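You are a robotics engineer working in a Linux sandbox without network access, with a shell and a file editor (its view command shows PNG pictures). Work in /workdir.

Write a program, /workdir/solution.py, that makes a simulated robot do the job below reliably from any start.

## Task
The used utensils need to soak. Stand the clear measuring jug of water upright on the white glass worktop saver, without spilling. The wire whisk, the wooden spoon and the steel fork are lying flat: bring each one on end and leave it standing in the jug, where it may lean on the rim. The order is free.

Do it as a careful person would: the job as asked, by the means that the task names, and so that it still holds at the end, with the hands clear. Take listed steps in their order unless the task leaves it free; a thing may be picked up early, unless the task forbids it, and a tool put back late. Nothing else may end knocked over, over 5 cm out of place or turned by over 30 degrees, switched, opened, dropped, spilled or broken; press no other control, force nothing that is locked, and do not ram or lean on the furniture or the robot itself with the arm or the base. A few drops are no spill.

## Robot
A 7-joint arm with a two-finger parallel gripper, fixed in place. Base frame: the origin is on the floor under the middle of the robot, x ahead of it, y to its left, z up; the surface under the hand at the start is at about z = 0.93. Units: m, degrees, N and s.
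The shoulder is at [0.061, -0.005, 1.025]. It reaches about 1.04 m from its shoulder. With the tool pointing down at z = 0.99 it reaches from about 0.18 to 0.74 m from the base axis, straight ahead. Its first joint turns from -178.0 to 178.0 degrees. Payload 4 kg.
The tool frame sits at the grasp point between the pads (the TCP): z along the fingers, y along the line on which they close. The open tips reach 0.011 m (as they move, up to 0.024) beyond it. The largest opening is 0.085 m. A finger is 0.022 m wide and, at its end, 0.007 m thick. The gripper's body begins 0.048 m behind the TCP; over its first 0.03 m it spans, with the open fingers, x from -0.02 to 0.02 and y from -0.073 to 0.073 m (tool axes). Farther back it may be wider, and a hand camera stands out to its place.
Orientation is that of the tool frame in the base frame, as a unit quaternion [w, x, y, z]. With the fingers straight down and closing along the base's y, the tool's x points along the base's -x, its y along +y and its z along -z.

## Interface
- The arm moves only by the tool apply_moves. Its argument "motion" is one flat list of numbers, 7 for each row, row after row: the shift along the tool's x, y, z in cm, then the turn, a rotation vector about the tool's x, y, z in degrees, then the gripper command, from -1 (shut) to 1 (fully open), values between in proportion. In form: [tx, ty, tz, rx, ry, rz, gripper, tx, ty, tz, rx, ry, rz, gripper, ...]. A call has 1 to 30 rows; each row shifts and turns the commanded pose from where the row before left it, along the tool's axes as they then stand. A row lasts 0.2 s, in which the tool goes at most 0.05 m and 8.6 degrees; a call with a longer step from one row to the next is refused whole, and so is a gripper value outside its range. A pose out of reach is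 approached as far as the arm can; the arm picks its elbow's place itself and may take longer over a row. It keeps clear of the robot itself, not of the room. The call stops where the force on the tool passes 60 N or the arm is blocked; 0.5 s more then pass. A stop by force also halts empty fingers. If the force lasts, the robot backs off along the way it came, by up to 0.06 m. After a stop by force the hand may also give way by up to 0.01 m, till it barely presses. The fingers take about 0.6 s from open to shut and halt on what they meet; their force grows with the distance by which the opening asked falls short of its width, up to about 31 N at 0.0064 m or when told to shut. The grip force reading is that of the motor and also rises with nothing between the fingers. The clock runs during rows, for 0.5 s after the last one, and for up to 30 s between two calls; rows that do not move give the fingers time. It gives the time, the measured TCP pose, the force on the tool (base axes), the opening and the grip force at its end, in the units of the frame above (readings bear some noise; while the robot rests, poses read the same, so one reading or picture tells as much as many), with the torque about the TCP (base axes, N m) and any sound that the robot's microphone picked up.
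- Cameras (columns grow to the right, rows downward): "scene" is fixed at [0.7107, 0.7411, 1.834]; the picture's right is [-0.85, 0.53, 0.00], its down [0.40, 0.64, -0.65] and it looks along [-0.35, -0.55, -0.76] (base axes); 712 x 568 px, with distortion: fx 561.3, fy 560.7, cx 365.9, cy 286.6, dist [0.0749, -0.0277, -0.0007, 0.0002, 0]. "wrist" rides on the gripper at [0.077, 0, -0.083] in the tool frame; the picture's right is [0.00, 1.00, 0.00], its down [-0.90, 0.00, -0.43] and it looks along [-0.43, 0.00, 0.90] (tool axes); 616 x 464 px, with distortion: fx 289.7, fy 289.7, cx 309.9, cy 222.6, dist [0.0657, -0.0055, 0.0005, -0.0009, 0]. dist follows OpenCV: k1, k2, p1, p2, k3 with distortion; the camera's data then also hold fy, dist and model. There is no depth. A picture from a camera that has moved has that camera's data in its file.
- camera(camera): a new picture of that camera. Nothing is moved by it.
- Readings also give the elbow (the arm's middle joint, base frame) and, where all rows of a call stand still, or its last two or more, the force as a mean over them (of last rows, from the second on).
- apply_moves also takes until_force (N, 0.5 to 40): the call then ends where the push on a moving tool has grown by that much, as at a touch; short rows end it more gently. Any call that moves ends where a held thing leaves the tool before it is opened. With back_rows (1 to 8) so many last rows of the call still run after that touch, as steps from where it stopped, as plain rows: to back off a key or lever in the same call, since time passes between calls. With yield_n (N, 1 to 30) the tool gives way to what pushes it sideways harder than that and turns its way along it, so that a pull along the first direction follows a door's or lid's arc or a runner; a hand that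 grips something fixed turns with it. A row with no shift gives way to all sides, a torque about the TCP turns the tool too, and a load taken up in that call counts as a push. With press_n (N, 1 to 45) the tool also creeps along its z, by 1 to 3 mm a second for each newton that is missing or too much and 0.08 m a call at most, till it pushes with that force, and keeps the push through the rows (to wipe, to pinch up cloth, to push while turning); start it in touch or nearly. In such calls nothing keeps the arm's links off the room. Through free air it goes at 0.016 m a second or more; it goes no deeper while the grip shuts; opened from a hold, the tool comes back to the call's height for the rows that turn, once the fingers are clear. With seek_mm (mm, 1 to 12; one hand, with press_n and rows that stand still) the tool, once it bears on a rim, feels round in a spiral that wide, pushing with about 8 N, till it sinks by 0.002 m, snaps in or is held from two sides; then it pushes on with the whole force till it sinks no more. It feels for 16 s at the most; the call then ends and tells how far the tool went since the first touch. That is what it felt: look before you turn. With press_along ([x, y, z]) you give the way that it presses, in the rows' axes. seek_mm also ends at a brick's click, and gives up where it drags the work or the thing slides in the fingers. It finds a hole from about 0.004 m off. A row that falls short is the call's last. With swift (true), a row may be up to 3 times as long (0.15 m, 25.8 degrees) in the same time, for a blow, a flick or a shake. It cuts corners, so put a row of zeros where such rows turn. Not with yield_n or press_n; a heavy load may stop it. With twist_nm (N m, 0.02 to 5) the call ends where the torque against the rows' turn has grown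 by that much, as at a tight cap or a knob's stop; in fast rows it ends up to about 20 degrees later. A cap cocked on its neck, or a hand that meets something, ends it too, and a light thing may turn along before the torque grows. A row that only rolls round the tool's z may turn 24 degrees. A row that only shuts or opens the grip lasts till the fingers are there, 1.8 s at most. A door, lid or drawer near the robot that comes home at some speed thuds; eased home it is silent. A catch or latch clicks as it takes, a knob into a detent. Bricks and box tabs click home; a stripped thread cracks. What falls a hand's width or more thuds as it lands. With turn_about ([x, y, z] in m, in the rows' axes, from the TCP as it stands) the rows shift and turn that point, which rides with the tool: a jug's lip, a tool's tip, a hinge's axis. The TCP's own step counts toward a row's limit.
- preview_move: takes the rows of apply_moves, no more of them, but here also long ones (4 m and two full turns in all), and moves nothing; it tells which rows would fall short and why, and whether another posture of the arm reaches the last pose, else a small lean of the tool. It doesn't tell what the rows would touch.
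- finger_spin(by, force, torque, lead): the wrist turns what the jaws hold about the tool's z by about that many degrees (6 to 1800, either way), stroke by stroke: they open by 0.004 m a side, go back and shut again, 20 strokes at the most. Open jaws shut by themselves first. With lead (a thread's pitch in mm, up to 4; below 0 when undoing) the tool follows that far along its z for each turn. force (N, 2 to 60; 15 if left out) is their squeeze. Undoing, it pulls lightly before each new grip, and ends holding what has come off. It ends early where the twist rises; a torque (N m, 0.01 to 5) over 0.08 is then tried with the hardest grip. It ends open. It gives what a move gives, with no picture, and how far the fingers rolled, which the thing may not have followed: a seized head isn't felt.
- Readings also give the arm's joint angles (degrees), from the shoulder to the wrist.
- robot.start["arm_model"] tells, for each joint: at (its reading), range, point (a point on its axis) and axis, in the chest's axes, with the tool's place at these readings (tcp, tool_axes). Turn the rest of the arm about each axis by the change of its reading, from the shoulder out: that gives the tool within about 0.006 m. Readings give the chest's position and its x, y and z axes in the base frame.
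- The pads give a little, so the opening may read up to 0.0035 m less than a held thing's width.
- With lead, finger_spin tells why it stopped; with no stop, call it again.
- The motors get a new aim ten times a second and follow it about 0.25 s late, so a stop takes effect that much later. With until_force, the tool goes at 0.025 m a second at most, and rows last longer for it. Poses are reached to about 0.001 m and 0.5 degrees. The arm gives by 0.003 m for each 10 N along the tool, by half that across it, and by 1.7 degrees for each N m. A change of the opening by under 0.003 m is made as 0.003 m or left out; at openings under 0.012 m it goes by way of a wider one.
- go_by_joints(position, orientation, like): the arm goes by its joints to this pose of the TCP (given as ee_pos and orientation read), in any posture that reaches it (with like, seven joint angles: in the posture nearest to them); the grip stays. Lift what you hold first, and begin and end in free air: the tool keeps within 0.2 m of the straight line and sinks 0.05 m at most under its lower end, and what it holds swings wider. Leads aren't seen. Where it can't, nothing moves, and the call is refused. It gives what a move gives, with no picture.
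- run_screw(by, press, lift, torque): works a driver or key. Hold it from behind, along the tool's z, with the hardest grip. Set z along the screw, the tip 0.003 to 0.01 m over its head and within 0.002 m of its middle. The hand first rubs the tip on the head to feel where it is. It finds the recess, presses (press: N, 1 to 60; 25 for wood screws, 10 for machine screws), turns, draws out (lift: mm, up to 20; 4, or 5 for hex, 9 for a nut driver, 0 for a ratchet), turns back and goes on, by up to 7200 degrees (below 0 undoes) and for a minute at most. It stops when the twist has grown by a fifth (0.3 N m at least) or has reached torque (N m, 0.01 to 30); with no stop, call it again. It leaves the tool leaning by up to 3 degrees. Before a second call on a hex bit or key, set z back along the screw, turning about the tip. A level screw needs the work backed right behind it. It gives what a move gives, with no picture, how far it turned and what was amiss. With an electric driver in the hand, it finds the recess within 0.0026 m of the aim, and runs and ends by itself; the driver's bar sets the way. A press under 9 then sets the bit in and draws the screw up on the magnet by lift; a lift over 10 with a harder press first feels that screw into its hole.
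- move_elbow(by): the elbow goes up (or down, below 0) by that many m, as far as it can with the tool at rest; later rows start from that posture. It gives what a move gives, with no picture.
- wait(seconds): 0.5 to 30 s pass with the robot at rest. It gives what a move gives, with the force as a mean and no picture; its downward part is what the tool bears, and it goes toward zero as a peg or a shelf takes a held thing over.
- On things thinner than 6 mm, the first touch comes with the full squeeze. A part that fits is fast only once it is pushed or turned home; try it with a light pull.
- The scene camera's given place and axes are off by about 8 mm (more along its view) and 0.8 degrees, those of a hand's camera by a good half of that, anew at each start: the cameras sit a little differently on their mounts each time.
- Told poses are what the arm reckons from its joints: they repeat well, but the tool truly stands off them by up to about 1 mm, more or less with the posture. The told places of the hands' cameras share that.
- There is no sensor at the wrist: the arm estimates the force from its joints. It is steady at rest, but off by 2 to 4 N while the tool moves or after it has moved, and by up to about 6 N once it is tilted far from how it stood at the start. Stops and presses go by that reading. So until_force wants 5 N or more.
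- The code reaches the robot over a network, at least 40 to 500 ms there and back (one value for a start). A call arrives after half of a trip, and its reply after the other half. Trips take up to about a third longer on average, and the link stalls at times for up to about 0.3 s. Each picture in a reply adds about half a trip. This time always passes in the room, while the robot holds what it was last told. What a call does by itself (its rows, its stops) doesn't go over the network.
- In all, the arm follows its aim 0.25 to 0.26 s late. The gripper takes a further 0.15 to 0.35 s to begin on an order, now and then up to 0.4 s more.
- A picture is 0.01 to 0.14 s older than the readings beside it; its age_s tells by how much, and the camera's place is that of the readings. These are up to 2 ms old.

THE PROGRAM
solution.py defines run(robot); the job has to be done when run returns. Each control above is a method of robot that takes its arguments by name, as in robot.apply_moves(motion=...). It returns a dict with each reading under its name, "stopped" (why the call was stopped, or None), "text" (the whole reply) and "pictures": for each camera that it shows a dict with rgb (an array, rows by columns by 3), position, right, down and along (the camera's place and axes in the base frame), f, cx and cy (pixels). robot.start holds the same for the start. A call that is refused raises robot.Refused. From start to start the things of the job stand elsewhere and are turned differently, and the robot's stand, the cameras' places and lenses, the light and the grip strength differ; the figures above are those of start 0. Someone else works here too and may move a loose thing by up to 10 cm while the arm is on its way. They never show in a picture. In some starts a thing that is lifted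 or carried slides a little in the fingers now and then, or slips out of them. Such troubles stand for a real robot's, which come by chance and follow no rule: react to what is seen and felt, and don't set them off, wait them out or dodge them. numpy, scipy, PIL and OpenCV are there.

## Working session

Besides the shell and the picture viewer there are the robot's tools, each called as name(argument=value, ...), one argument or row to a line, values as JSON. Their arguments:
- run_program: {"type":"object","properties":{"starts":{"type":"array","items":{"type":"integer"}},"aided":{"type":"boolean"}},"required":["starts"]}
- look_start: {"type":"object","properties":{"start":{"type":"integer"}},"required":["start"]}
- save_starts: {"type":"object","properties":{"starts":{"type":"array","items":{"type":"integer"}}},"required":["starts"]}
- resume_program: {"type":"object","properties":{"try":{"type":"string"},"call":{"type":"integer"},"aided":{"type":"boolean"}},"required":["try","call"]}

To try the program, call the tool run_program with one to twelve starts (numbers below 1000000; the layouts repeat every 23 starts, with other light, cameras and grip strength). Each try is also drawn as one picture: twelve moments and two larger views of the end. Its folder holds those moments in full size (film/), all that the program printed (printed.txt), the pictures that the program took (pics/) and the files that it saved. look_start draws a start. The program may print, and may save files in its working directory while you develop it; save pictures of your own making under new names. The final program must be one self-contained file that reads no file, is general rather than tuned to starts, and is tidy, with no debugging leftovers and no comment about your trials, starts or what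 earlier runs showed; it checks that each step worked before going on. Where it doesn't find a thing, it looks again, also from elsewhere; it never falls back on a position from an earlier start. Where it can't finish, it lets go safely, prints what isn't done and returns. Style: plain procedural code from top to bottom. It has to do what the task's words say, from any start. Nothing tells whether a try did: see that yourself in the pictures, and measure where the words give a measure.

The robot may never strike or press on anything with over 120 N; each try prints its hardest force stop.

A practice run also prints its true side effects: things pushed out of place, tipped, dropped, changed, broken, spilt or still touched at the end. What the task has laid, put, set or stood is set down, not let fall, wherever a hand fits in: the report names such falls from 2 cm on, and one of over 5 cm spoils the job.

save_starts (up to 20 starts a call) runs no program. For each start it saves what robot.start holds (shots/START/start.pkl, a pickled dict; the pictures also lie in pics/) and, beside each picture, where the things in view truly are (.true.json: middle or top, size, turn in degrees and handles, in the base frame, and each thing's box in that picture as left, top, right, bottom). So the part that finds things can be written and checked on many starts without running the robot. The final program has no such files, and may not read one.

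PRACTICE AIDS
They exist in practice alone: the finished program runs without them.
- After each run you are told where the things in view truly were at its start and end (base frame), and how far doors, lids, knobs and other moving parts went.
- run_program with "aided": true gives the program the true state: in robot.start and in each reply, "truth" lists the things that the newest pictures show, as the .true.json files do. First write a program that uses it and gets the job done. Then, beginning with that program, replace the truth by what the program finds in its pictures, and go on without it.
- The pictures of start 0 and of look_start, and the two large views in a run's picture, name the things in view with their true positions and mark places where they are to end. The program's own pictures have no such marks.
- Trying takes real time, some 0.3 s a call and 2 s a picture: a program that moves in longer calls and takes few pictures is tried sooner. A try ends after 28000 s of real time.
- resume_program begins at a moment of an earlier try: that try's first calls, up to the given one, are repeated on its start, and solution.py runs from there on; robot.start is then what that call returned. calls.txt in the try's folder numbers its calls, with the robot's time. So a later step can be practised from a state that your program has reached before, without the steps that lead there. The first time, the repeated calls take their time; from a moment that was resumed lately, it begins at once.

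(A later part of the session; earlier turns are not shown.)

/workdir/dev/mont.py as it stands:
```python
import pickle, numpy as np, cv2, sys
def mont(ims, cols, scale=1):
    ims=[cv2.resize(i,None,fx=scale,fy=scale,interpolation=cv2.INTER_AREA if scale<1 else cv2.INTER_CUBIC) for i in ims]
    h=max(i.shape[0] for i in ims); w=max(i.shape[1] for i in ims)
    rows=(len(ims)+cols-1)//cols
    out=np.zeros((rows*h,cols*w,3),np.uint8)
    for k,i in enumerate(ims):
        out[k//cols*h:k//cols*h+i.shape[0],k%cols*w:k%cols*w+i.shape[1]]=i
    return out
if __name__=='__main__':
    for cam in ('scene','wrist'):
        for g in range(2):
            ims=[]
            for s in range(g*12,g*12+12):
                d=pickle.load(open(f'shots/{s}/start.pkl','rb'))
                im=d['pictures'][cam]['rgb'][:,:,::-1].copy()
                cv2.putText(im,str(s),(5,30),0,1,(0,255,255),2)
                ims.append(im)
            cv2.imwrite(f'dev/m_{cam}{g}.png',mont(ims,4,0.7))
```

View /workdir/dev/m_scene0.png

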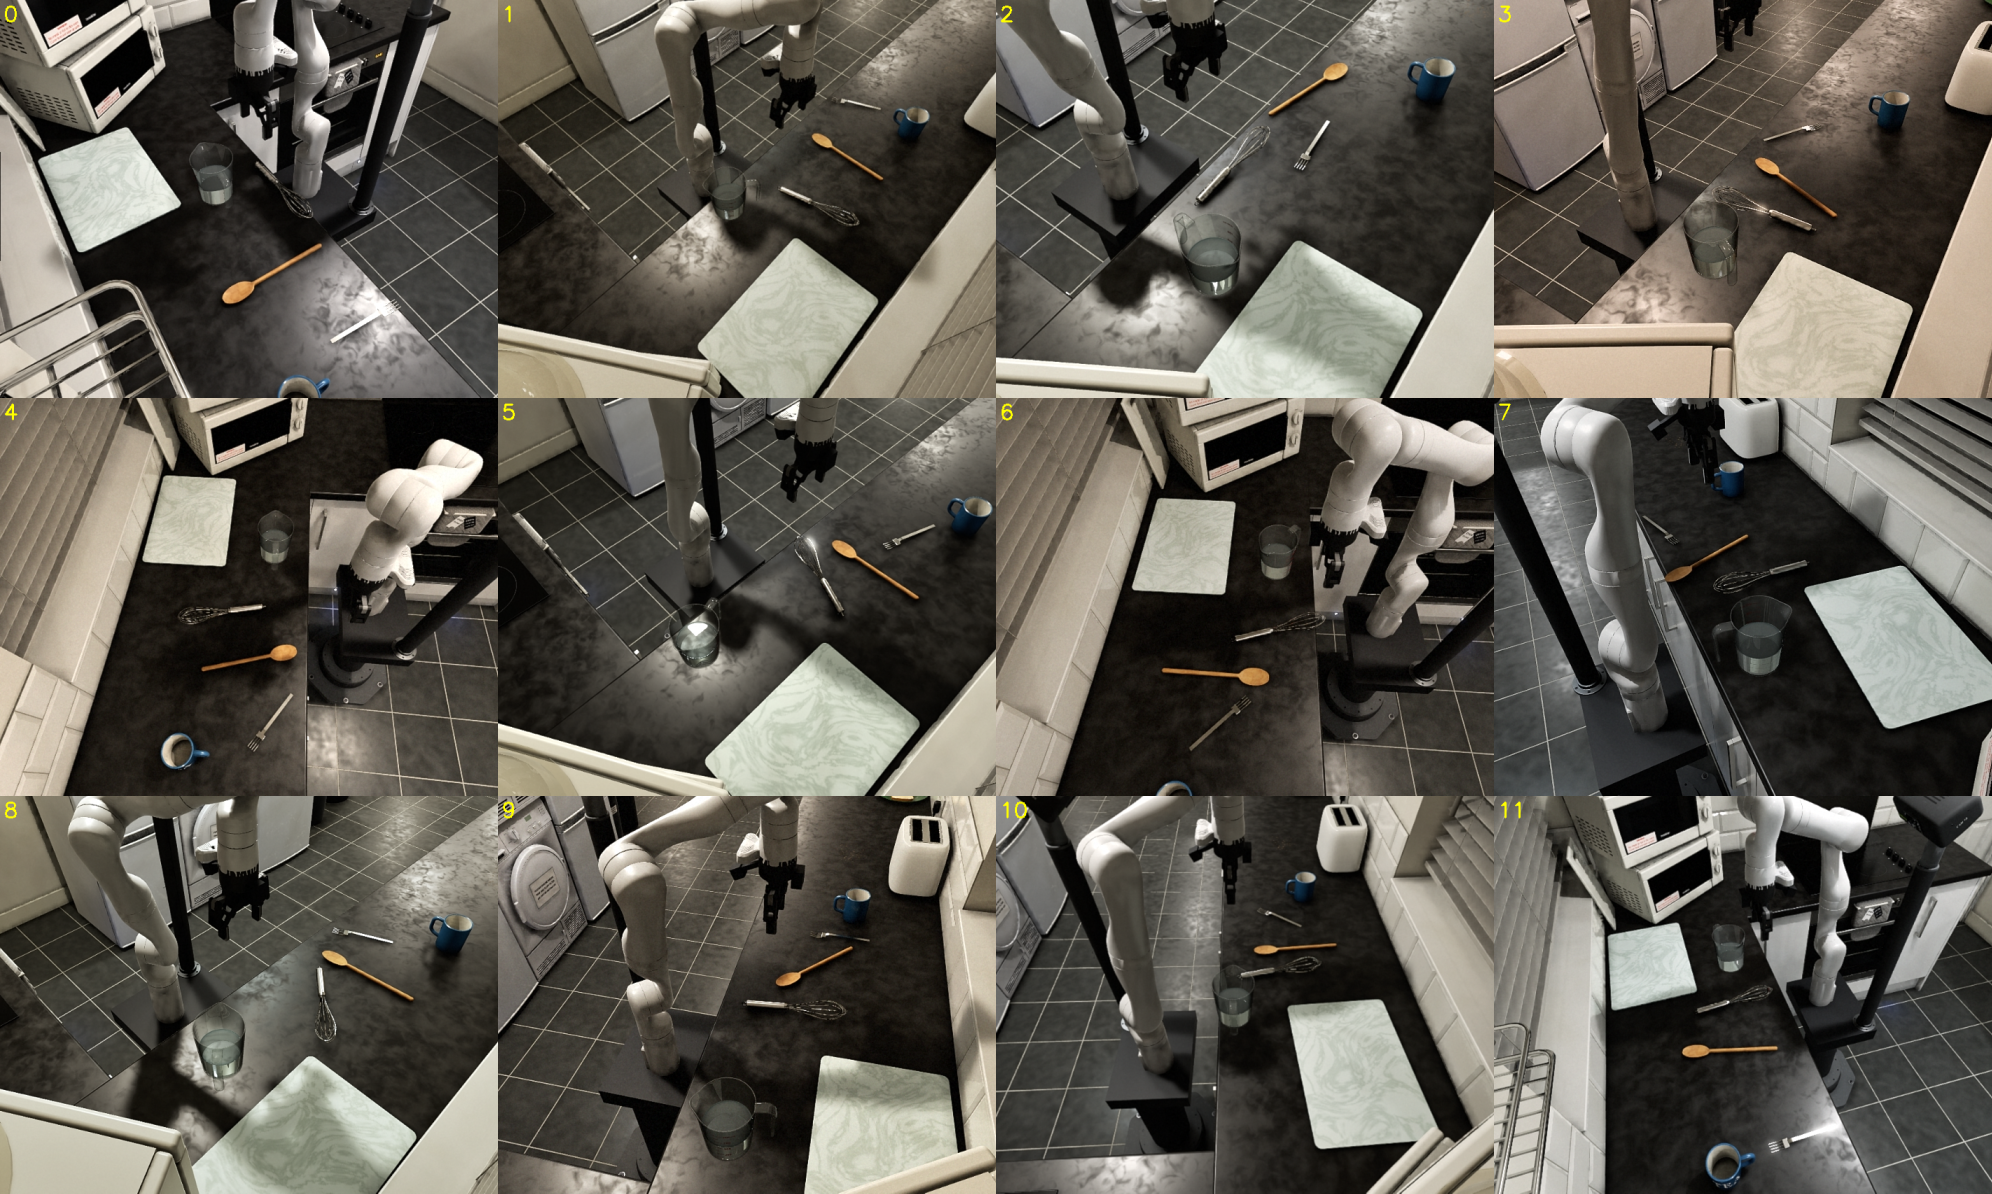

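View /workdir/dev/m_scene1.png

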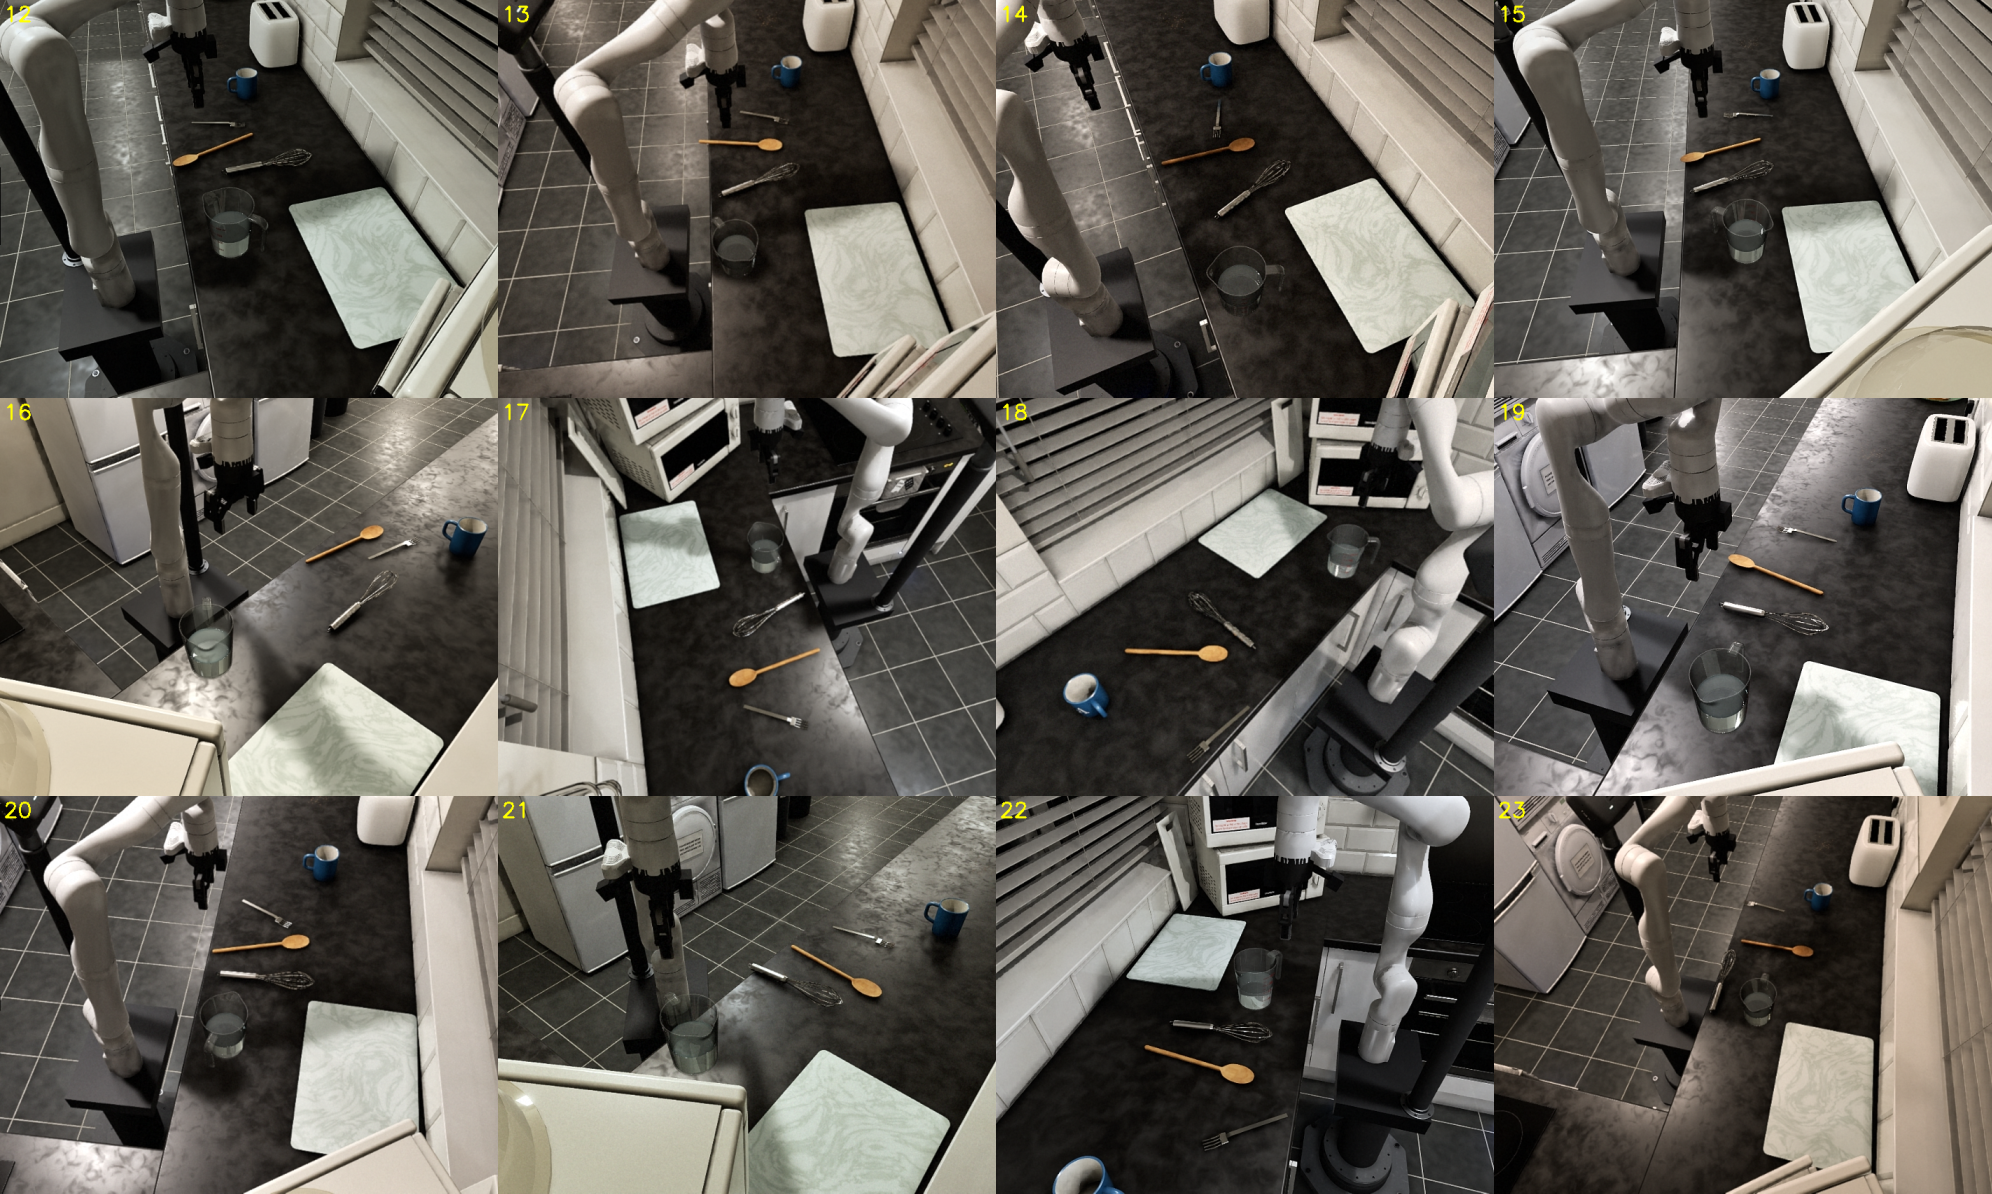

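View /workdir/dev/m_wrist0.png

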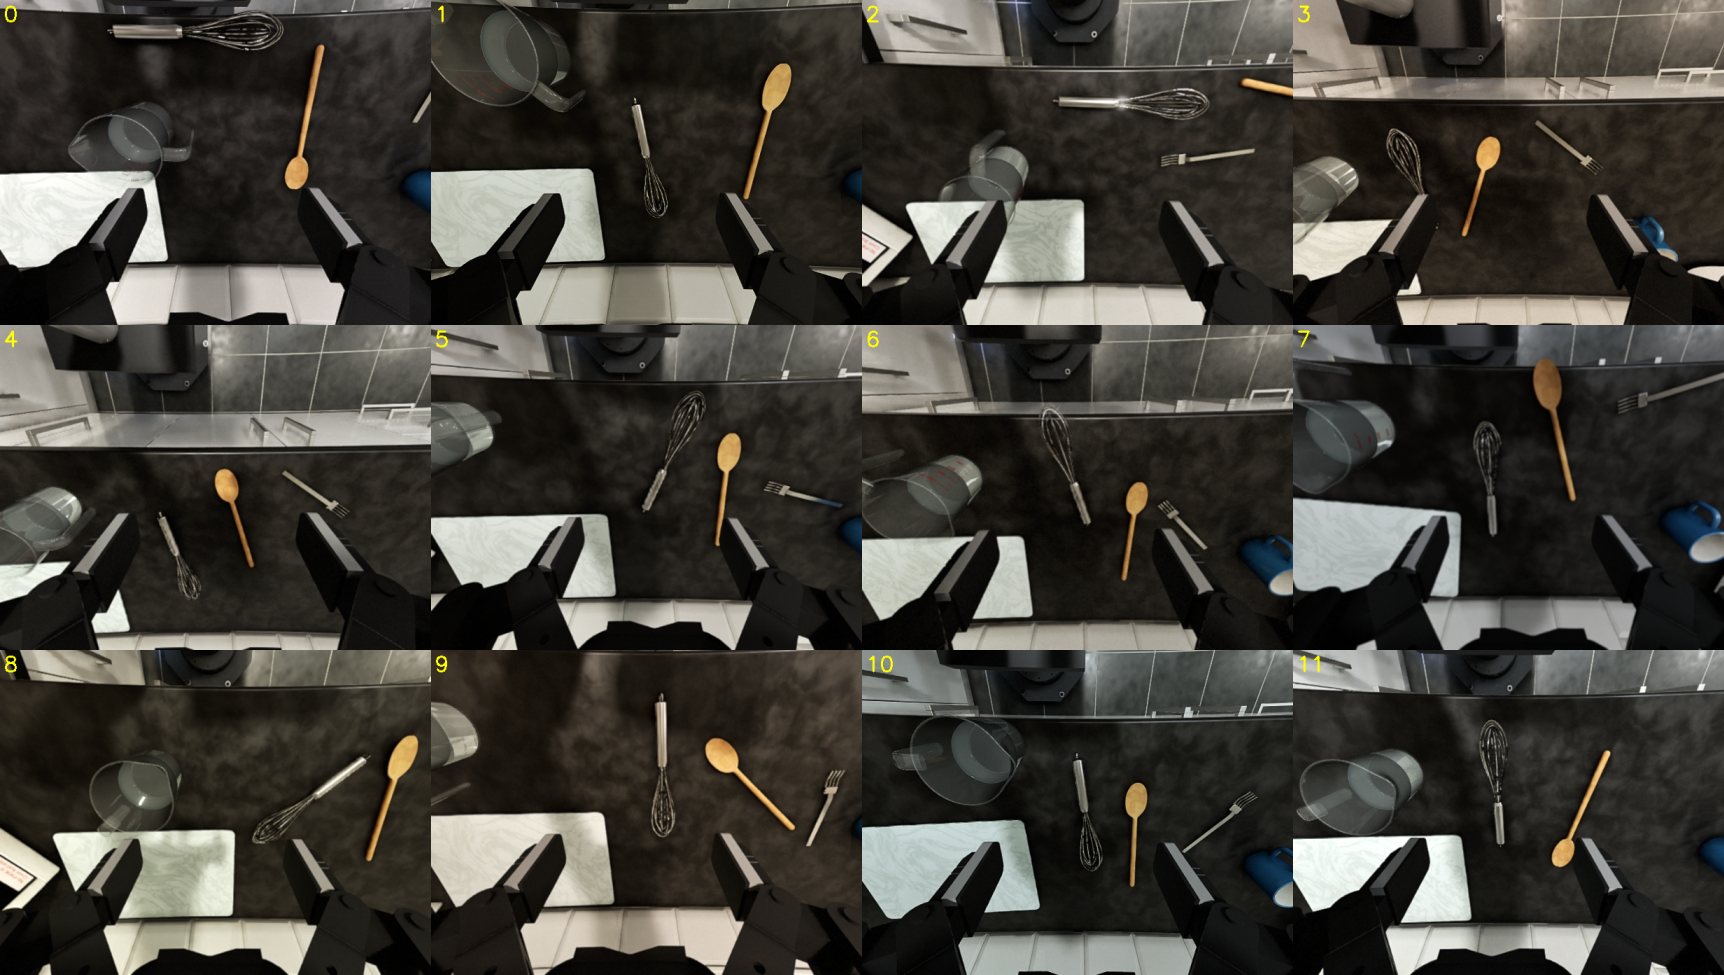

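```bash
cd /workdir
cat > dev/base.py <<'E'
import numpy as np
import cv2
from scipy.spatial.transform import Rotation as Rot

UP = np.array([0.0, 0.0, 1.0])
S = {}

def unit(v):
    v = np.asarray(v, float)
    return v / np.linalg.norm(v)

def heading(a):
    return np.array([np.cos(a), np.sin(a), 0.0])

def turn(axis, deg):
    return Rot.from_rotvec(unit(axis) * np.radians(deg)).as_matrix()

def axes(x, z):
    z = unit(z)
    x = unit(x - z * np.dot(x, z))
    return np.column_stack([x, np.cross(z, x), z])

def pose_of(r):
    w, x, y, z = r["orientation"]
    return np.array(r["ee_pos"], float), Rot.from_quat([x, y, z, w]).as_matrix()

def quat(R):
    x, y, z, w = Rot.from_matrix(R).as_quat()
    return [float(w), float(x), float(y), float(z)]

def fk(q, full=False):
    m = S["arm"]
    R, t = np.eye(3), np.zeros(3)
    pts, dirs = [], []
    for i in range(7):
        p, a = np.array(m["point"][i]), unit(m["axis"][i])
        pts.append(R @ p + t); dirs.append(R @ a)
        Q = turn(a, q[i] - m["at"][i])
        R, t = R @ Q, R @ (p - Q @ p) + t
    tcp = R @ np.array(m["tcp"]) + t + S["chest"]
    T = R @ np.array(m["tool_axes"]).T
    if full:
        return tcp, T, np.array(pts) + S["chest"], np.array(dirs)
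    return tcp, T

def setup(robot):
    S["robot"] = robot
    S["arm"] = robot.start["arm_model"]
    S["chest"] = np.array(robot.start["chest position"])
    S["last"] = robot.start
    S["grip"] = 1.0

def note(r):
    S["last"] = r
    return r

def rows_for(p0, R0, way, grip):
    rows = []
    for p, R in way:
        rows.append(list(R0.T @ (p - p0) * 100) + list(np.degrees(Rot.from_matrix(R0.T @ R).as_rotvec())) + [grip])
        p0, R0 = p, R
    return rows

def line(p0, R0, p1, R1, step, deg):
    rv = Rot.from_matrix(R0.T @ R1).as_rotvec()
    n = int(max(1, np.ceil(max(np.linalg.norm(p1 - p0) / step, np.degrees(np.linalg.norm(rv)) / deg))))
    return [(p0 + (p1 - p0) * s, R0 @ Rot.from_rotvec(rv * s).as_matrix()) for s in np.arange(1, n + 1) / n]

def move(p, R=None, step=0.04, deg=8.0, **kw):
    p0, R0 = pose_of(S["last"])
    rows = rows_for(p0, R0, line(p0, R0, np.array(p, float), R0 if R is None else R, step, deg), S["grip"])
    for i in range(0, len(rows), 30):
        r = note(S["robot"].apply_moves(motion=[float(v) for row in rows[i:i + 30] for v in row], **kw))
        if r["stopped"]:
            break
    return r

def fingers(width):
    S["grip"] = float(np.clip(width / 0.085 * 2 - 1, -1, 1))
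    return note(S["robot"].apply_moves(motion=[0, 0, 0, 0, 0, 0, S["grip"]] * 2))

def brief(tag, r=None):
    r = r or S["last"]
    print(tag, "t", r["time"], r["ee_pos"], r["orientation"], "F", r["contact_force"], "T", r["torque"], "open", r["opening"], r["grasp_force"], "q", r["joint angles"], "stop", r["stopped"], list(r.get("pictures", {})))
E
python3 - <<'E'
import sys,pickle; sys.path.insert(0,'dev')
from base import *
class R: pass
r=R(); r.start=pickle.load(open('shots/0/start.pkl','rb')); setup(r)
np.set_printoptions(precision=4,suppress=True)
for s in (0,2,16,21):
    d=pickle.load(open(f'shots/{s}/start.pkl','rb'))
    p,T=fk(d['joint angles']); print(p,d['ee_pos'],(T-pose_of(d)[1]).round(3).ravel())
for x in fk(np.zeros(7),True): print(x)
for q in ([0,30,0,60,0,90,0],[0,30,0,60,0,90,90],[0,20,0,130,0,-60,0],[30,30,0,60,0,90,0]):
    print(q,*fk(q),sep='\n')
# wrist camera in the tool frame over starts
for s in range(12):
    d=pickle.load(open(f'shots/{s}/start.pkl','rb')); p,T=pose_of(d); c=d['pictures']['wrist']
    print(T.T@(c['position']-p),T.T@c['along'],T.T@c['right'],c['f'],c['cx'],c['cy'],c['dist'],d['pictures']['scene']['f'])
E
```

```text
[0.3497 0.14   1.2658] [0.3497, 0.1393, 1.2661] [-0.    -0.002 -0.001 -0.002  0.     0.     0.001  0.     0.   ]
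[0.3756 0.0284 1.2657] [0.3753, 0.0286, 1.2658] [-0. -0.  0. -0.  0. -0. -0. -0. -0.]
[ 0.3752 -0.0208  1.2667] [0.3756, -0.0202, 1.2661] [-0.     0.002 -0.001  0.002 -0.    -0.001  0.001 -0.001 -0.   ]
[ 0.1162 -0.3579  1.2659] [0.1164, -0.3577, 1.2662] [-0.    -0.    -0.002 -0.     0.    -0.     0.002 -0.    -0.   ]
[0.06   0.0014 2.0695]
[[-1.  0.  0.]
 [-0. -1. -0.]
 [ 0. -0.  1.]]
[[ 0.06    0.0001  0.8965]
 [ 0.06   -0.0052  1.0249]
 [ 0.06   -0.0116  1.2353]
 [ 0.06   -0.0053  1.4457]
 [ 0.06    0.0011  1.6541]
 [ 0.0599  0.0013  1.76  ]
 [ 0.0599  0.0014  1.9275]]
[[ 0.      0.      1.    ]
 [-0.      1.      0.    ]
 [-0.      0.     -1.    ]
 [-0.      1.      0.    ]
 [ 0.0001 -0.     -1.    ]
 [-0.0001  1.      0.0001]
 [-0.      0.     -1.    ]]
[0, 30, 0, 60, 0, 90, 0]
[0.5847 0.0015 1.0799]
[[ 1.      0.     -0.    ]
 [ 0.     -1.      0.0001]
 [-0.     -0.0001 -1.    ]]
[0, 30, 0, 60, 0, 90, 90]
[0.5847 0.0014 1.0799]
[[-0.      1.     -0.    ]
 [ 1.      0.      0.0001]
 [ 0.0001 -0.     -1.    ]]
[0, 20, 0, 130, 0, -60, 0]
[0.6706 0.0014 1.148 ]
[[ 0. -0.  1.]
 [ 0. -1. -0.]
 [ 1.  0. -0.]]
[30, 30, 0, 60, 0, 90, 0]
[0.5137 0.2636 1.0799]
[[ 0.866   0.5    -0.0001]
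 [ 0.5    -0.866   0.0001]
 [-0.     -0.0001 -1.    ]]
[ 0.0768  0.0003 -0.0828] [-0.4313  0.0005  0.9022] [ 0.0002  1.     -0.0004] 289.7 309.9 222.6 [ 0.0657 -0.0055  0.0005 -0.0009  0.    ] 561.3
[ 0.0762  0.0001 -0.0831] [-0.429   0.0017  0.9033] [-0.0005  1.     -0.0021] 289.7 309.9 222.6 [ 0.0657 -0.0055  0.0005 -0.0009  0.    ] 523.6
[ 0.0766  0.0005 -0.0831] [-0.4296  0.0001  0.903 ] [0.0016 1.     0.0007] 289.7 309.9 222.6 [ 0.0657 -0.0055  0.0005 -0.0009  0.    ] 725.3
[ 0.077   0.0006 -0.0829] [-0.4319 -0.0007  0.902 ] [0.0008 1.     0.001 ] 289.7 309.9 222.6 [ 0.0657 -0.0055  0.0005 -0.0009  0.    ] 648.9
[ 0.0772 -0.0001 -0.0829] [-0.4292  0.0007  0.9032] [ 0.0003  1.     -0.0006] 289.7 309.9 222.6 [ 0.0657 -0.0055  0.0005 -0.0009  0.    ] 496.8
[ 0.0773 -0.0002 -0.0828] [-0.4305  0.0008  0.9026] [ 0.0008  1.     -0.0005] 289.7 309.9 222.6 [ 0.0657 -0.0055  0.0005 -0.0009  0.    ] 595.0
[ 0.0767  0.0002 -0.083 ] [-0.4306 -0.0015  0.9025] [-0.0015  1.      0.001 ] 289.7 309.9 222.6 [ 0.0657 -0.0055  0.0005 -0.0009  0.    ] 515.1
[ 0.0773  0.0007 -0.083 ] [-0.4296 -0.0012  0.903 ] [0.0004 1.     0.0015] 289.7 309.9 222.6 [ 0.0657 -0.0055  0.0005 -0.0009  0.    ] 628.4
[ 0.0768 -0.0002 -0.0831] [-0.4295  0.0017  0.903 ] [ 0.      1.     -0.0018] 289.7 309.9 222.6 [ 0.0657 -0.0055  0.0005 -0.0009  0.    ] 619.5
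[ 0.077  -0.0006 -0.083 ] [-0.4307  0.0011  0.9025] [ 0.0012  1.     -0.0006] 289.7 309.9 222.6 [ 0.0657 -0.0055  0.0005 -0.0009  0.    ] 626.5
[ 0.0763 -0.0001 -0.0833] [-0.43    0.0001  0.9028] [-0.001   1.     -0.0006] 289.7 309.9 222.6 [ 0.0657 -0.0055  0.0005 -0.0009  0.    ] 515.9
[ 0.0767  0.0005 -0.0831] [-0.4309  0.0013  0.9024] [ 0.0007  1.     -0.001 ] 289.7 309.9 222.6 [ 0.0657 -0.0055  0.0005 -0.0009  0.    ] 484.9
```

```bash
cd /workdir; cat > dev/e1.py <<'E'

def look_pose(target, along, dist, xdir):
    # camera looks along `along` at target from dist
    along = unit(along)
    Rc = axes(xdir, along)
    R = Rc @ turn([0, 1, 0], 25.5)
    cam = np.array(target) - along * dist
    return cam - R @ np.array([0.077, 0, -0.083]), R

def run(robot):
    setup(robot)
    T = {t["name"]: t for t in robot.start["truth"]} if isinstance(robot.start["truth"], list) else robot.start["truth"]
    print(T)
    r = note(robot.go_by_joints(position=[0.42, 0.1, 1.26], orientation=quat(axes([1, 0, 0], -UP)), like=[10, 10, 0, 60, 0, 110, 0]))
    brief("joints"); print(r["text"])
    jug = np.array(T["measuring jug"]["centre"])
    r = move([0.40, 0.1, 1.26]); brief("mv"); print(r["text"])
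    p, R = look_pose(jug, [0, 0, -1], 0.30, [1, 0, 0]); move(p, R); brief("jug top"); robot.camera(camera="wrist")
    for name, d in (("whisk", 0.22), ("wooden spoon", 0.22), ("fork", 0.17)):
        t = T[name]
        a = np.radians(t["yaw"] + 90)
        x = heading(a)
        if x @ np.array(t["centre"]) < 0 and name != "whisk": x = -x
        p, R = look_pose(t["centre"], [0, 0, -1], d, x)
        move([p[0], p[1], 1.2], R); move(p, R); brief(name); r = robot.camera(camera="wrist")
        move([p[0], p[1], 1.2], R)
    print(r["text"], r.keys())
    move([0.5, 0.2, 1.25], axes([0, -1, 0], -UP))
    move([0.46, 0.16, 1.10], axes(UP, [0, -1, -0.6])); brief("side"); robot.camera(camera="wrist")
    move([0.5, 0.2, 1.25], axes([0, -1, 0], -UP))
    move([0.66, -0.074, 1.25], axes([0, -1, 0], -UP)); brief("far"); robot.camera(camera="wrist")
    print(robot.preview_move(motion=[0,0,-30,0,0,0,1]))
E
cat dev/base.py dev/e1.py > solution.py
```

```text
(no output)
```

run_program(
  starts=[4],
  aided=true,
)

```text
start 4: the program ran to its end; ended at 40 s after 23 calls; force stops 0; side effects: none; picture: runs/003_start4/film.png
truly, at the start (base frame, m): measuring jug middle [0.443, -0.074, 1.002], turned 93.0 degrees; glass worktop saver middle [0.768, -0.225, 0.933], turned -179.0 degrees; whisk middle [0.598, 0.175, 0.957], turned 14.0 degrees; wooden spoon middle [0.496, 0.326, 0.938], turned -164.0 degrees; fork middle [0.416, 0.497, 0.935], turned 55.0 degrees
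truly, at the end (base frame, m): measuring jug middle [0.443, -0.074, 1.002], turned 93.0 degrees; glass worktop saver middle [0.768, -0.225, 0.933], turned -179.0 degrees; whisk middle [0.598, 0.175, 0.957], turned 14.0 degrees; wooden spoon middle [0.496, 0.326, 0.938], turned -164.0 degrees; fork middle [0.416, 0.497, 0.935], turned 55.0 degrees
ut the tool's z of: [160.0, -190.0]
chest position: [0.0001, -0.0001, 1.0248]
chest axes: [[1.0, 0.0, 0.0], [0.0, 1.0, 0.0], [0.0, 0.0, 1.0]]
jug top t 10.1 [0.4091, -0.0743, 1.1954] [0.0, 0.975, -0.002, 0.222] F [-0.2, 0.7, 1.4] T [-0.17, 0.23, -0.18] open 0.0852 0.1 q [14.9, -13.8, 23.9, 95.3, 1.6, 72.0, 9.3] stop None []
whisk t 17.7 [0.6029, 0.1418, 1.068] [-0.185, 0.6, 0.769, 0.123] F [0.8, -0.1, 1.6] T [-0.06, 0.13, 0.08] open 0.0852 0.7 q [-13.4, 44.9, -39.8, 48.9, 1.2, 94.2, 86.8] stop None []
wooden spoon t 22.1 [0.505, 0.2944, 1.0503] [-0.18, 0.587, 0.777, 0.136] F [-0.3, -0.8, 0.0] T [0.03, 0.11, -0.08] open 0.0852 0.1 q [-3.7, 34.3, -41.0, 72.4, -3.6, 73.4, 76.0] stop None []
fork t 30.1 [0.3887, 0.515, 0.9973] [0.067, 0.93, -0.291, 0.215] F [0.9, 1.1, 3.0] T [-0.17, 0.2, -0.1] open 0.0852 0.1 q [82.0, 51.0, 35.4, 46.5, -0.8, 89.5, -92.4] stop None []
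taken dict_keys(['stopped', 'text', 'taken', 'truth', 'pictures'])
side t 36.6 [0.46, 0.1592, 1.0999] [-0.35, -0.614, 0.616, -0.348] F [2.0, 2.0, 1.8] T [0.26, 0.26, -0.12] open 0.0852 0.1 q [56.5, 42.4, 21.1, 63.5, 33.2, 112.9, -123.1] stop None []
far t 40.3 [0.5412, 0.1002, 1.215] [0.078, 0.703, -0.701, 0.092] F [0.5, 0.9, 2.2] T [0.01, 0.23, 0.04] open 0.0852 0.1 q [27.2, 31.7, 21.0, 34.0, 3.3, 117.0, -97.5] stop None []
{'stopped': None, 'text': 'would fall short: row 1 (row 1: joint 6 at its end (1 is at the shoulder); short by 0.295 m and 1.0 degrees; no clear posture reaches the last pose from here)', 'would fall short': 'row 1 (row 1: joint 6 at its end (1 is at the shoulder); short by 0.295 m and 1.0 degrees; no clear posture reaches the last pose from here)', 'truth': [{'name': 'measuring jug', 'centre': [0.443, -0.074, 1.002], 'size': [0.173, 0.12, 0.145], 'yaw': 93.0, 'tilt': 0, 'foot_top_z': [0.93, 1.075], 'handles': [[0.439, 0.006, 1.01]]}, {'name': 'glass worktop saver', 'centre': [0.768, -0.225, 0.933], 'size': [0.3, 0.43, 0.007], 'yaw': -179.0, 'tilt': 0, 'foot_top_z': [0.93, 0.937]}, {'name': 'whisk', 'centre': [0.598, 0.175, 0.957], 'size': [0.289, 0.056, 0.053], 'yaw': 14.0, 'tilt': 0, 'foot_top_z': [0.93, 0.983], 'handles': [[0.521, 0.154, 0.944]]}, {'name': 'wooden spoon', 'centre': [0.496, 0.326, 0.938], 'size': [0.299, 0.048, 0.016], 'yaw': -164.0, 'tilt': 0, 'foot_top_z': [0.93, 0.946], 'handles': [[0.553, 0.342, 0.936]]}, {'name': 'fork', 'centre': [0.416, 0.497, 0.935], 'size': [0.19, 0.024, 0.011], 'yaw': 55.0, 'tilt': 0, 'foot_top_z': [0.93, 0.941]}], 'pictures': {}}
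```

```bash
cd /workdir; ls -R runs | head -40; cat runs/003_start4/calls.txt | cut -c1-200; tail -n +2 runs/003_start4/printed.txt | head -40 | cut -c1-260; cat runs/003_start4/pics/*wrist.json | head -c 600
```

```text
runs:
003_start4

runs/003_start4:
calls.txt
film
film.png
pics
printed.txt
solution.py

runs/003_start4/film:
00_0s.png
01_8s.png
02_8s.png
03_16s.png
04_22s.png
05_22s.png
06_28s.png
07_28s.png
08_35s.png
09_40s.png
10_40s.png
11_40s.png

runs/003_start4/pics:
000_scene.json
000_scene.png
000_wrist.json
000_wrist.png
005_wrist.json
005_wrist.png
009_wrist.json
009_wrist.png
014_wrist.json
014_wrist.png
019_wrist.json
019_wrist.png
024_wrist.json
024_wrist.png
1 7.7 s go_by_joints
2 8.5 s apply_moves
3 10.1 s apply_moves
4 10.1 s camera
5 16.0 s apply_moves
6 17.7 s apply_moves
7 17.7 s camera
8 19.2 s apply_moves
9 20.7 s apply_moves
10 22.1 s apply_moves
11 22.1 s camera
12 23.6 s apply_moves
13 28.2 s apply_moves
14 30.1 s apply_moves
15 30.1 s camera
16 31.6 s apply_moves
17 34.6 s apply_moves
18 36.6 s apply_moves
19 36.7 s camera
20 39.0 s apply_moves
21 40.3 s apply_moves
22 40.4 s camera
23 40.5 s preview_move
joints t 7.7 [0.4204, 0.1001, 1.2599] [-0.001, 1.0, 0.002, -0.002] F [-0.1, -0.8, 1.1] T [-0.07, -0.03, 0.05] open 0.0852 0.1 q [23.8, 12.2, 12.9, 52.8, -3.2, 115.4, -12.3] stop None []
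time: 7.7
ee_pos: [0.4204, 0.1001, 1.2599]
orientation: [-0.001, 1.0, 0.002, -0.002]
contact_force: [-0.1, -0.8, 1.1]
torque: [-0.07, -0.03, 0.05]
opening: 0.0852
grasp_force: 0.1
joint angles: [23.8, 12.2, 12.9, 52.8, -3.2, 115.4, -12.3]
elbow: [0.145, 0.0321, 1.4361]
chest position: [0.0001, -0.0001, 1.0248]
chest axes: [[1.0, 0.0, 0.0], [0.0, 1.0, 0.0], [0.0, 0.0, 1.0]]
mv t 8.5 [0.3993, 0.0999, 1.2589] [-0.001, 1.0, 0.002, -0.002] F [1.1, -0.5, 0.2] T [0.02, 0.5, 0.09] open 0.0852 0.2 q [25.2, 9.1, 12.2, 57.0, -2.2, 114.3, -13.8] stop None []
time: 8.5
ee_pos: [0.3993, 0.0999, 1.2589]
orientation: [-0.001, 1.0, 0.002, -0.002]
contact_force: [1.1, -0.5, 0.2]
torque: [0.02, 0.5, 0.09]
opening: 0.0852
grasp_force: 0.2
joint angles: [25.2, 9.1, 12.2, 57.0, -2.2, 114.3, -13.8]
elbow: [0.124, 0.0239, 1.4401]
joints allow a turn about the tool's z of: [160.0, -190.0]
chest position: [0.0001, -0.0001, 1.0248]
chest axes: [[1.0, 0.0, 0.0], [0.0, 1.0, 0.0], [0.0, 0.0, 1.0]]
jug top t 10.1 [0.4091, -0.0743, 1.1954] [0.0, 0.975, -0.002, 0.222] F [-0.2, 0.7, 1.4] T [-0.17, 0.23, -0.18] open 0.0852 0.1 q [14.9, -13.8, 23.9, 95.3, 1.6, 72.0, 9.3] stop None []
whisk t 17.7 [0.6029, 0.1418, 1.068] [-0.185, 0.6, 0.769, 0.123] F [0.8, -0.1, 1.6] T [-0.06, 0.13, 0.08] open 0.0852 0.7 q [-13.4, 44.9, -39.8, 48.9, 1.2, 94.2, 86.8] stop None []
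wooden spoon t 22.1 [0.505, 0.2944, 1.0503] [-0.18, 0.587, 0.777, 0.136] F [-0.3, -0.8, 0.0] T [0.03, 0.11, -0.08] open 0.0852 0.1 q [-3.7, 34.3, -41.0, 72.4, -3.6, 73.4, 76.0] stop None []
fork t 30.1 [0.3887, 0.515, 0.9973] [0.067, 0.93, -0.291, 0.215] F [0.9, 1.1, 3.0] T [-0.17, 0.2, -0.1] open 0.0852 0.1 q [82.0, 51.0, 35.4, 46.5, -0.8, 89.5, -92.4] stop None []
taken dict_keys(['stopped', 'text', 'taken', 'truth', 'pictures'])
side t 36.6 [0.46, 0.1592, 1.0999] [-0.35, -0.614, 0.616, -0.348] F [2.0, 2.0, 1.8] T [0.26, 0.26, -0.12] open 0.0852 0.1 q [56.5, 42.4, 21.1, 63.5, 33.2, 112.9, -123.1] stop None []
far t 40.3 [0.5412, 0.1002, 1.215] [0.078, 0.703, -0.701, 0.092] F [0.5, 0.9, 2.2] T [0.01, 0.23, 0.04] open 0.0852 0.1 q [27.2, 31.7, 21.0, 34.0, 3.3, 117.0, -97.5] stop None []
{'stopped': None, 'text': 'would fall short: row 1 (row 1: joint 6 at its end (1 is at the shoulder); short by 0.295 m and 1.0 degrees; no clear posture reaches the last pose from here)', 'would fall short': 'row 1 (row 1: joint 6 at its end (1 is at the shoul
{"position": [0.1794, 0.2748, 1.3491], "right": [-0.0003, 1.0, 0.0006], "down": [0.9032, -0.0, 0.4292], "along": [0.4292, 0.0007, -0.9032], "f": 289.7, "cx": 309.9, "cy": 222.6, "fy": 289.7, "dist": [0.0657, -0.0055, 0.0005, -0.0009, 0], "model": "radial", "age_s": 0.046}{"position": [0.4423, -0.0744, 1.3037], "right": [-0.0036, -1.0, 0.0002], "down": [-1.0, 0.0036, -0.0007], "along": [0.0007, -0.0002, -1.0], "f": 289.7, "cx": 309.9, "cy": 222.6, "fy": 289.7, "dist": [0.0657, -0.0055, 0.0005, -0.0009, 0], "model": "radial", "age_s": 0.044}{"position": [0.5975, 0.1751, 1.1758], "right": [0.9677
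```

```bash
cd /workdir; python3 - <<'E'
import sys,glob,cv2,numpy as np; sys.path.insert(0,'dev')
from mont import mont
fs=sorted(glob.glob('runs/003_start4/pics/*wrist.png'))[1:]
print(fs)
g=lambda im:(255*(im/255.)**0.7).astype(np.uint8)
cv2.imwrite('dev/v.png',mont([g(cv2.imread(f)) for f in fs],3,1.0))
E
ls runs/003_start4/pics
```

```text
['runs/003_start4/pics/005_wrist.png', 'runs/003_start4/pics/009_wrist.png', 'runs/003_start4/pics/014_wrist.png', 'runs/003_start4/pics/019_wrist.png', 'runs/003_start4/pics/024_wrist.png', 'runs/003_start4/pics/028_wrist.png']
000_scene.json
000_scene.png
000_wrist.json
000_wrist.png
005_wrist.json
005_wrist.png
009_wrist.json
009_wrist.png
014_wrist.json
014_wrist.png
019_wrist.json
019_wrist.png
024_wrist.json
024_wrist.png
028_wrist.json
028_wrist.png
```

View /workdir/dev/v.png

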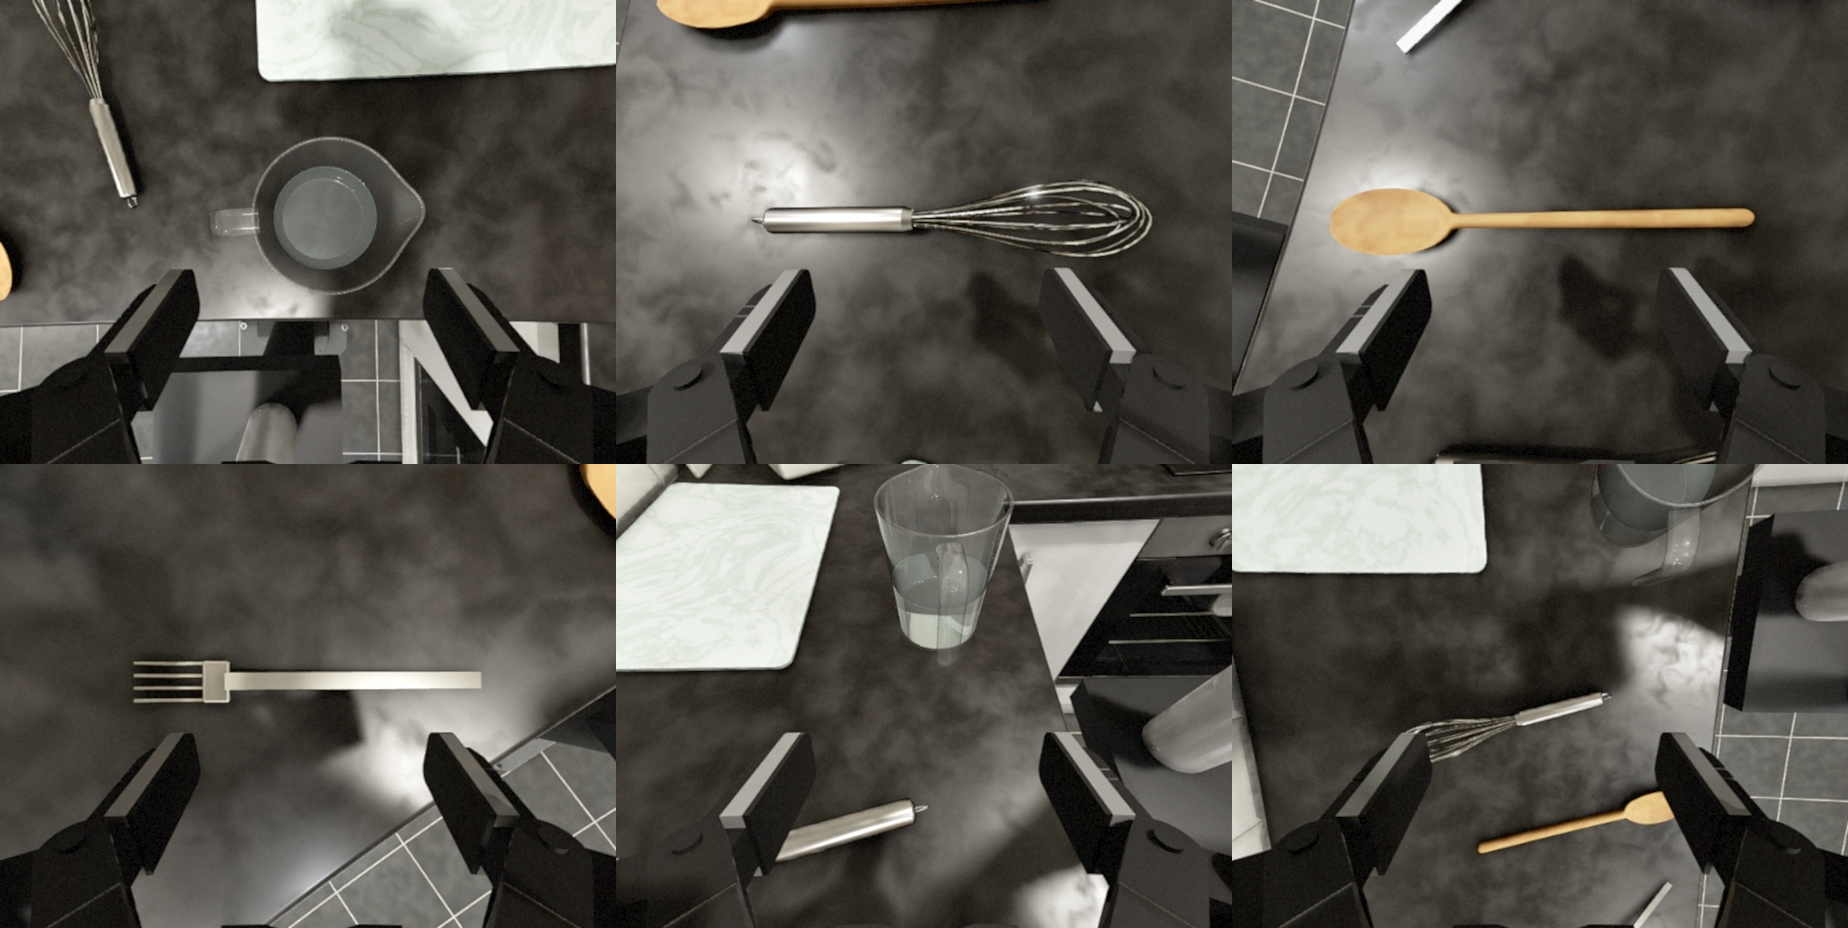

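```bash
cd /workdir; cat > dev/vis.py <<'E'
import json, cv2, numpy as np
def load(f):
    c=json.load(open(f[:-4]+'.json'))
    c={k:(np.array(v) if isinstance(v,list) else v) for k,v in c.items()}
    c['rgb']=cv2.imread(f)[:,:,::-1].copy(); return c
def project(c,P):
    d=np.asarray(P,float)-c['position']
    z=d@c['along']; x=d@c['right']/z; y=d@c['down']/z
    k1,k2,p1,p2,k3=c['dist']; r=x*x+y*y; g=1+r*(k1+r*(k2+r*k3))
    return np.stack([c['cx']+c['f']*(x*g+2*p1*x*y+p2*(r+2*x*x)), c['cy']+c['fy']*(y*g+p1*(r+2*y*y)+2*p2*x*y)],-1)
def patch(c,o,a,b,ra,rb,res):
    A=np.arange(ra[0],ra[1],res);B=np.arange(rb[0],rb[1],res)
    P=np.array(o)+A[None,:,None]*np.array(a)+B[:,None,None]*np.array(b)
    uv=project(c,P).astype(np.float32)
    im=cv2.remap(c['rgb'],uv[...,0],uv[...,1],cv2.INTER_CUBIC)[:,:,::-1]
    im=np.ascontiguousarray((255*(im/255.)**0.7).astype(np.uint8))
    for k in range(int(np.ceil(ra[0]*100)),int(ra[1]*100)+1):
        x=int(round((k/100-ra[0])/res)); cv2.line(im,(x,0),(x,14 if k%5==0 else 7),(0,255,255))
        if k%2==0: cv2.putText(im,str(k),(x-6,28),0,0.4,(0,255,255))
    for k in range(int(np.ceil(rb[0]*100)),int(rb[1]*100)+1):
        y=int(round((k/100-rb[0])/res)); cv2.line(im,(0,y),(14 if k%5==0 else 7,y),(0,255,255)); cv2.putText(im,str(k),(16,y+4),0,0.4,(0,255,255))
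    return im
def hd(d): return np.array([np.cos(np.radians(d)),np.sin(np.radians(d)),0])
E
python3 - <<'E'
import sys; sys.path.insert(0,'dev')
from vis import *
d='runs/003_start4/pics/'
res=0.00025
a=patch(load(d+'009_wrist.png'),[0.598,0.175,0.95],hd(14),hd(14-90),(-.16,.16),(-.035,.035),res)
b=patch(load(d+'014_wrist.png'),[0.496,0.326,0.938],hd(-164),hd(-164-90),(-.16,.16),(-.035,.035),res)
c=patch(load(d+'019_wrist.png'),[0.416,0.497,0.936],hd(55),hd(55-90),(-.16,.16),(-.025,.025),res)
e=patch(load(d+'005_wrist.png'),[0.443,-0.074,1.075],hd(93),hd(3),(-.1,.1),(-.075,.075),res)
f=patch(load(d+'024_wrist.png'),[0.443,-0.0885,0.93],[-1,0,0],[0,0,-1],(-.06,.06),(-.15,.0),res)
bot=np.hstack([e,f])[:,:a.shape[1]]
cv2.imwrite('dev/v.png',np.vstack([a,b,c,bot]))
E
```

```text
(no output)
```

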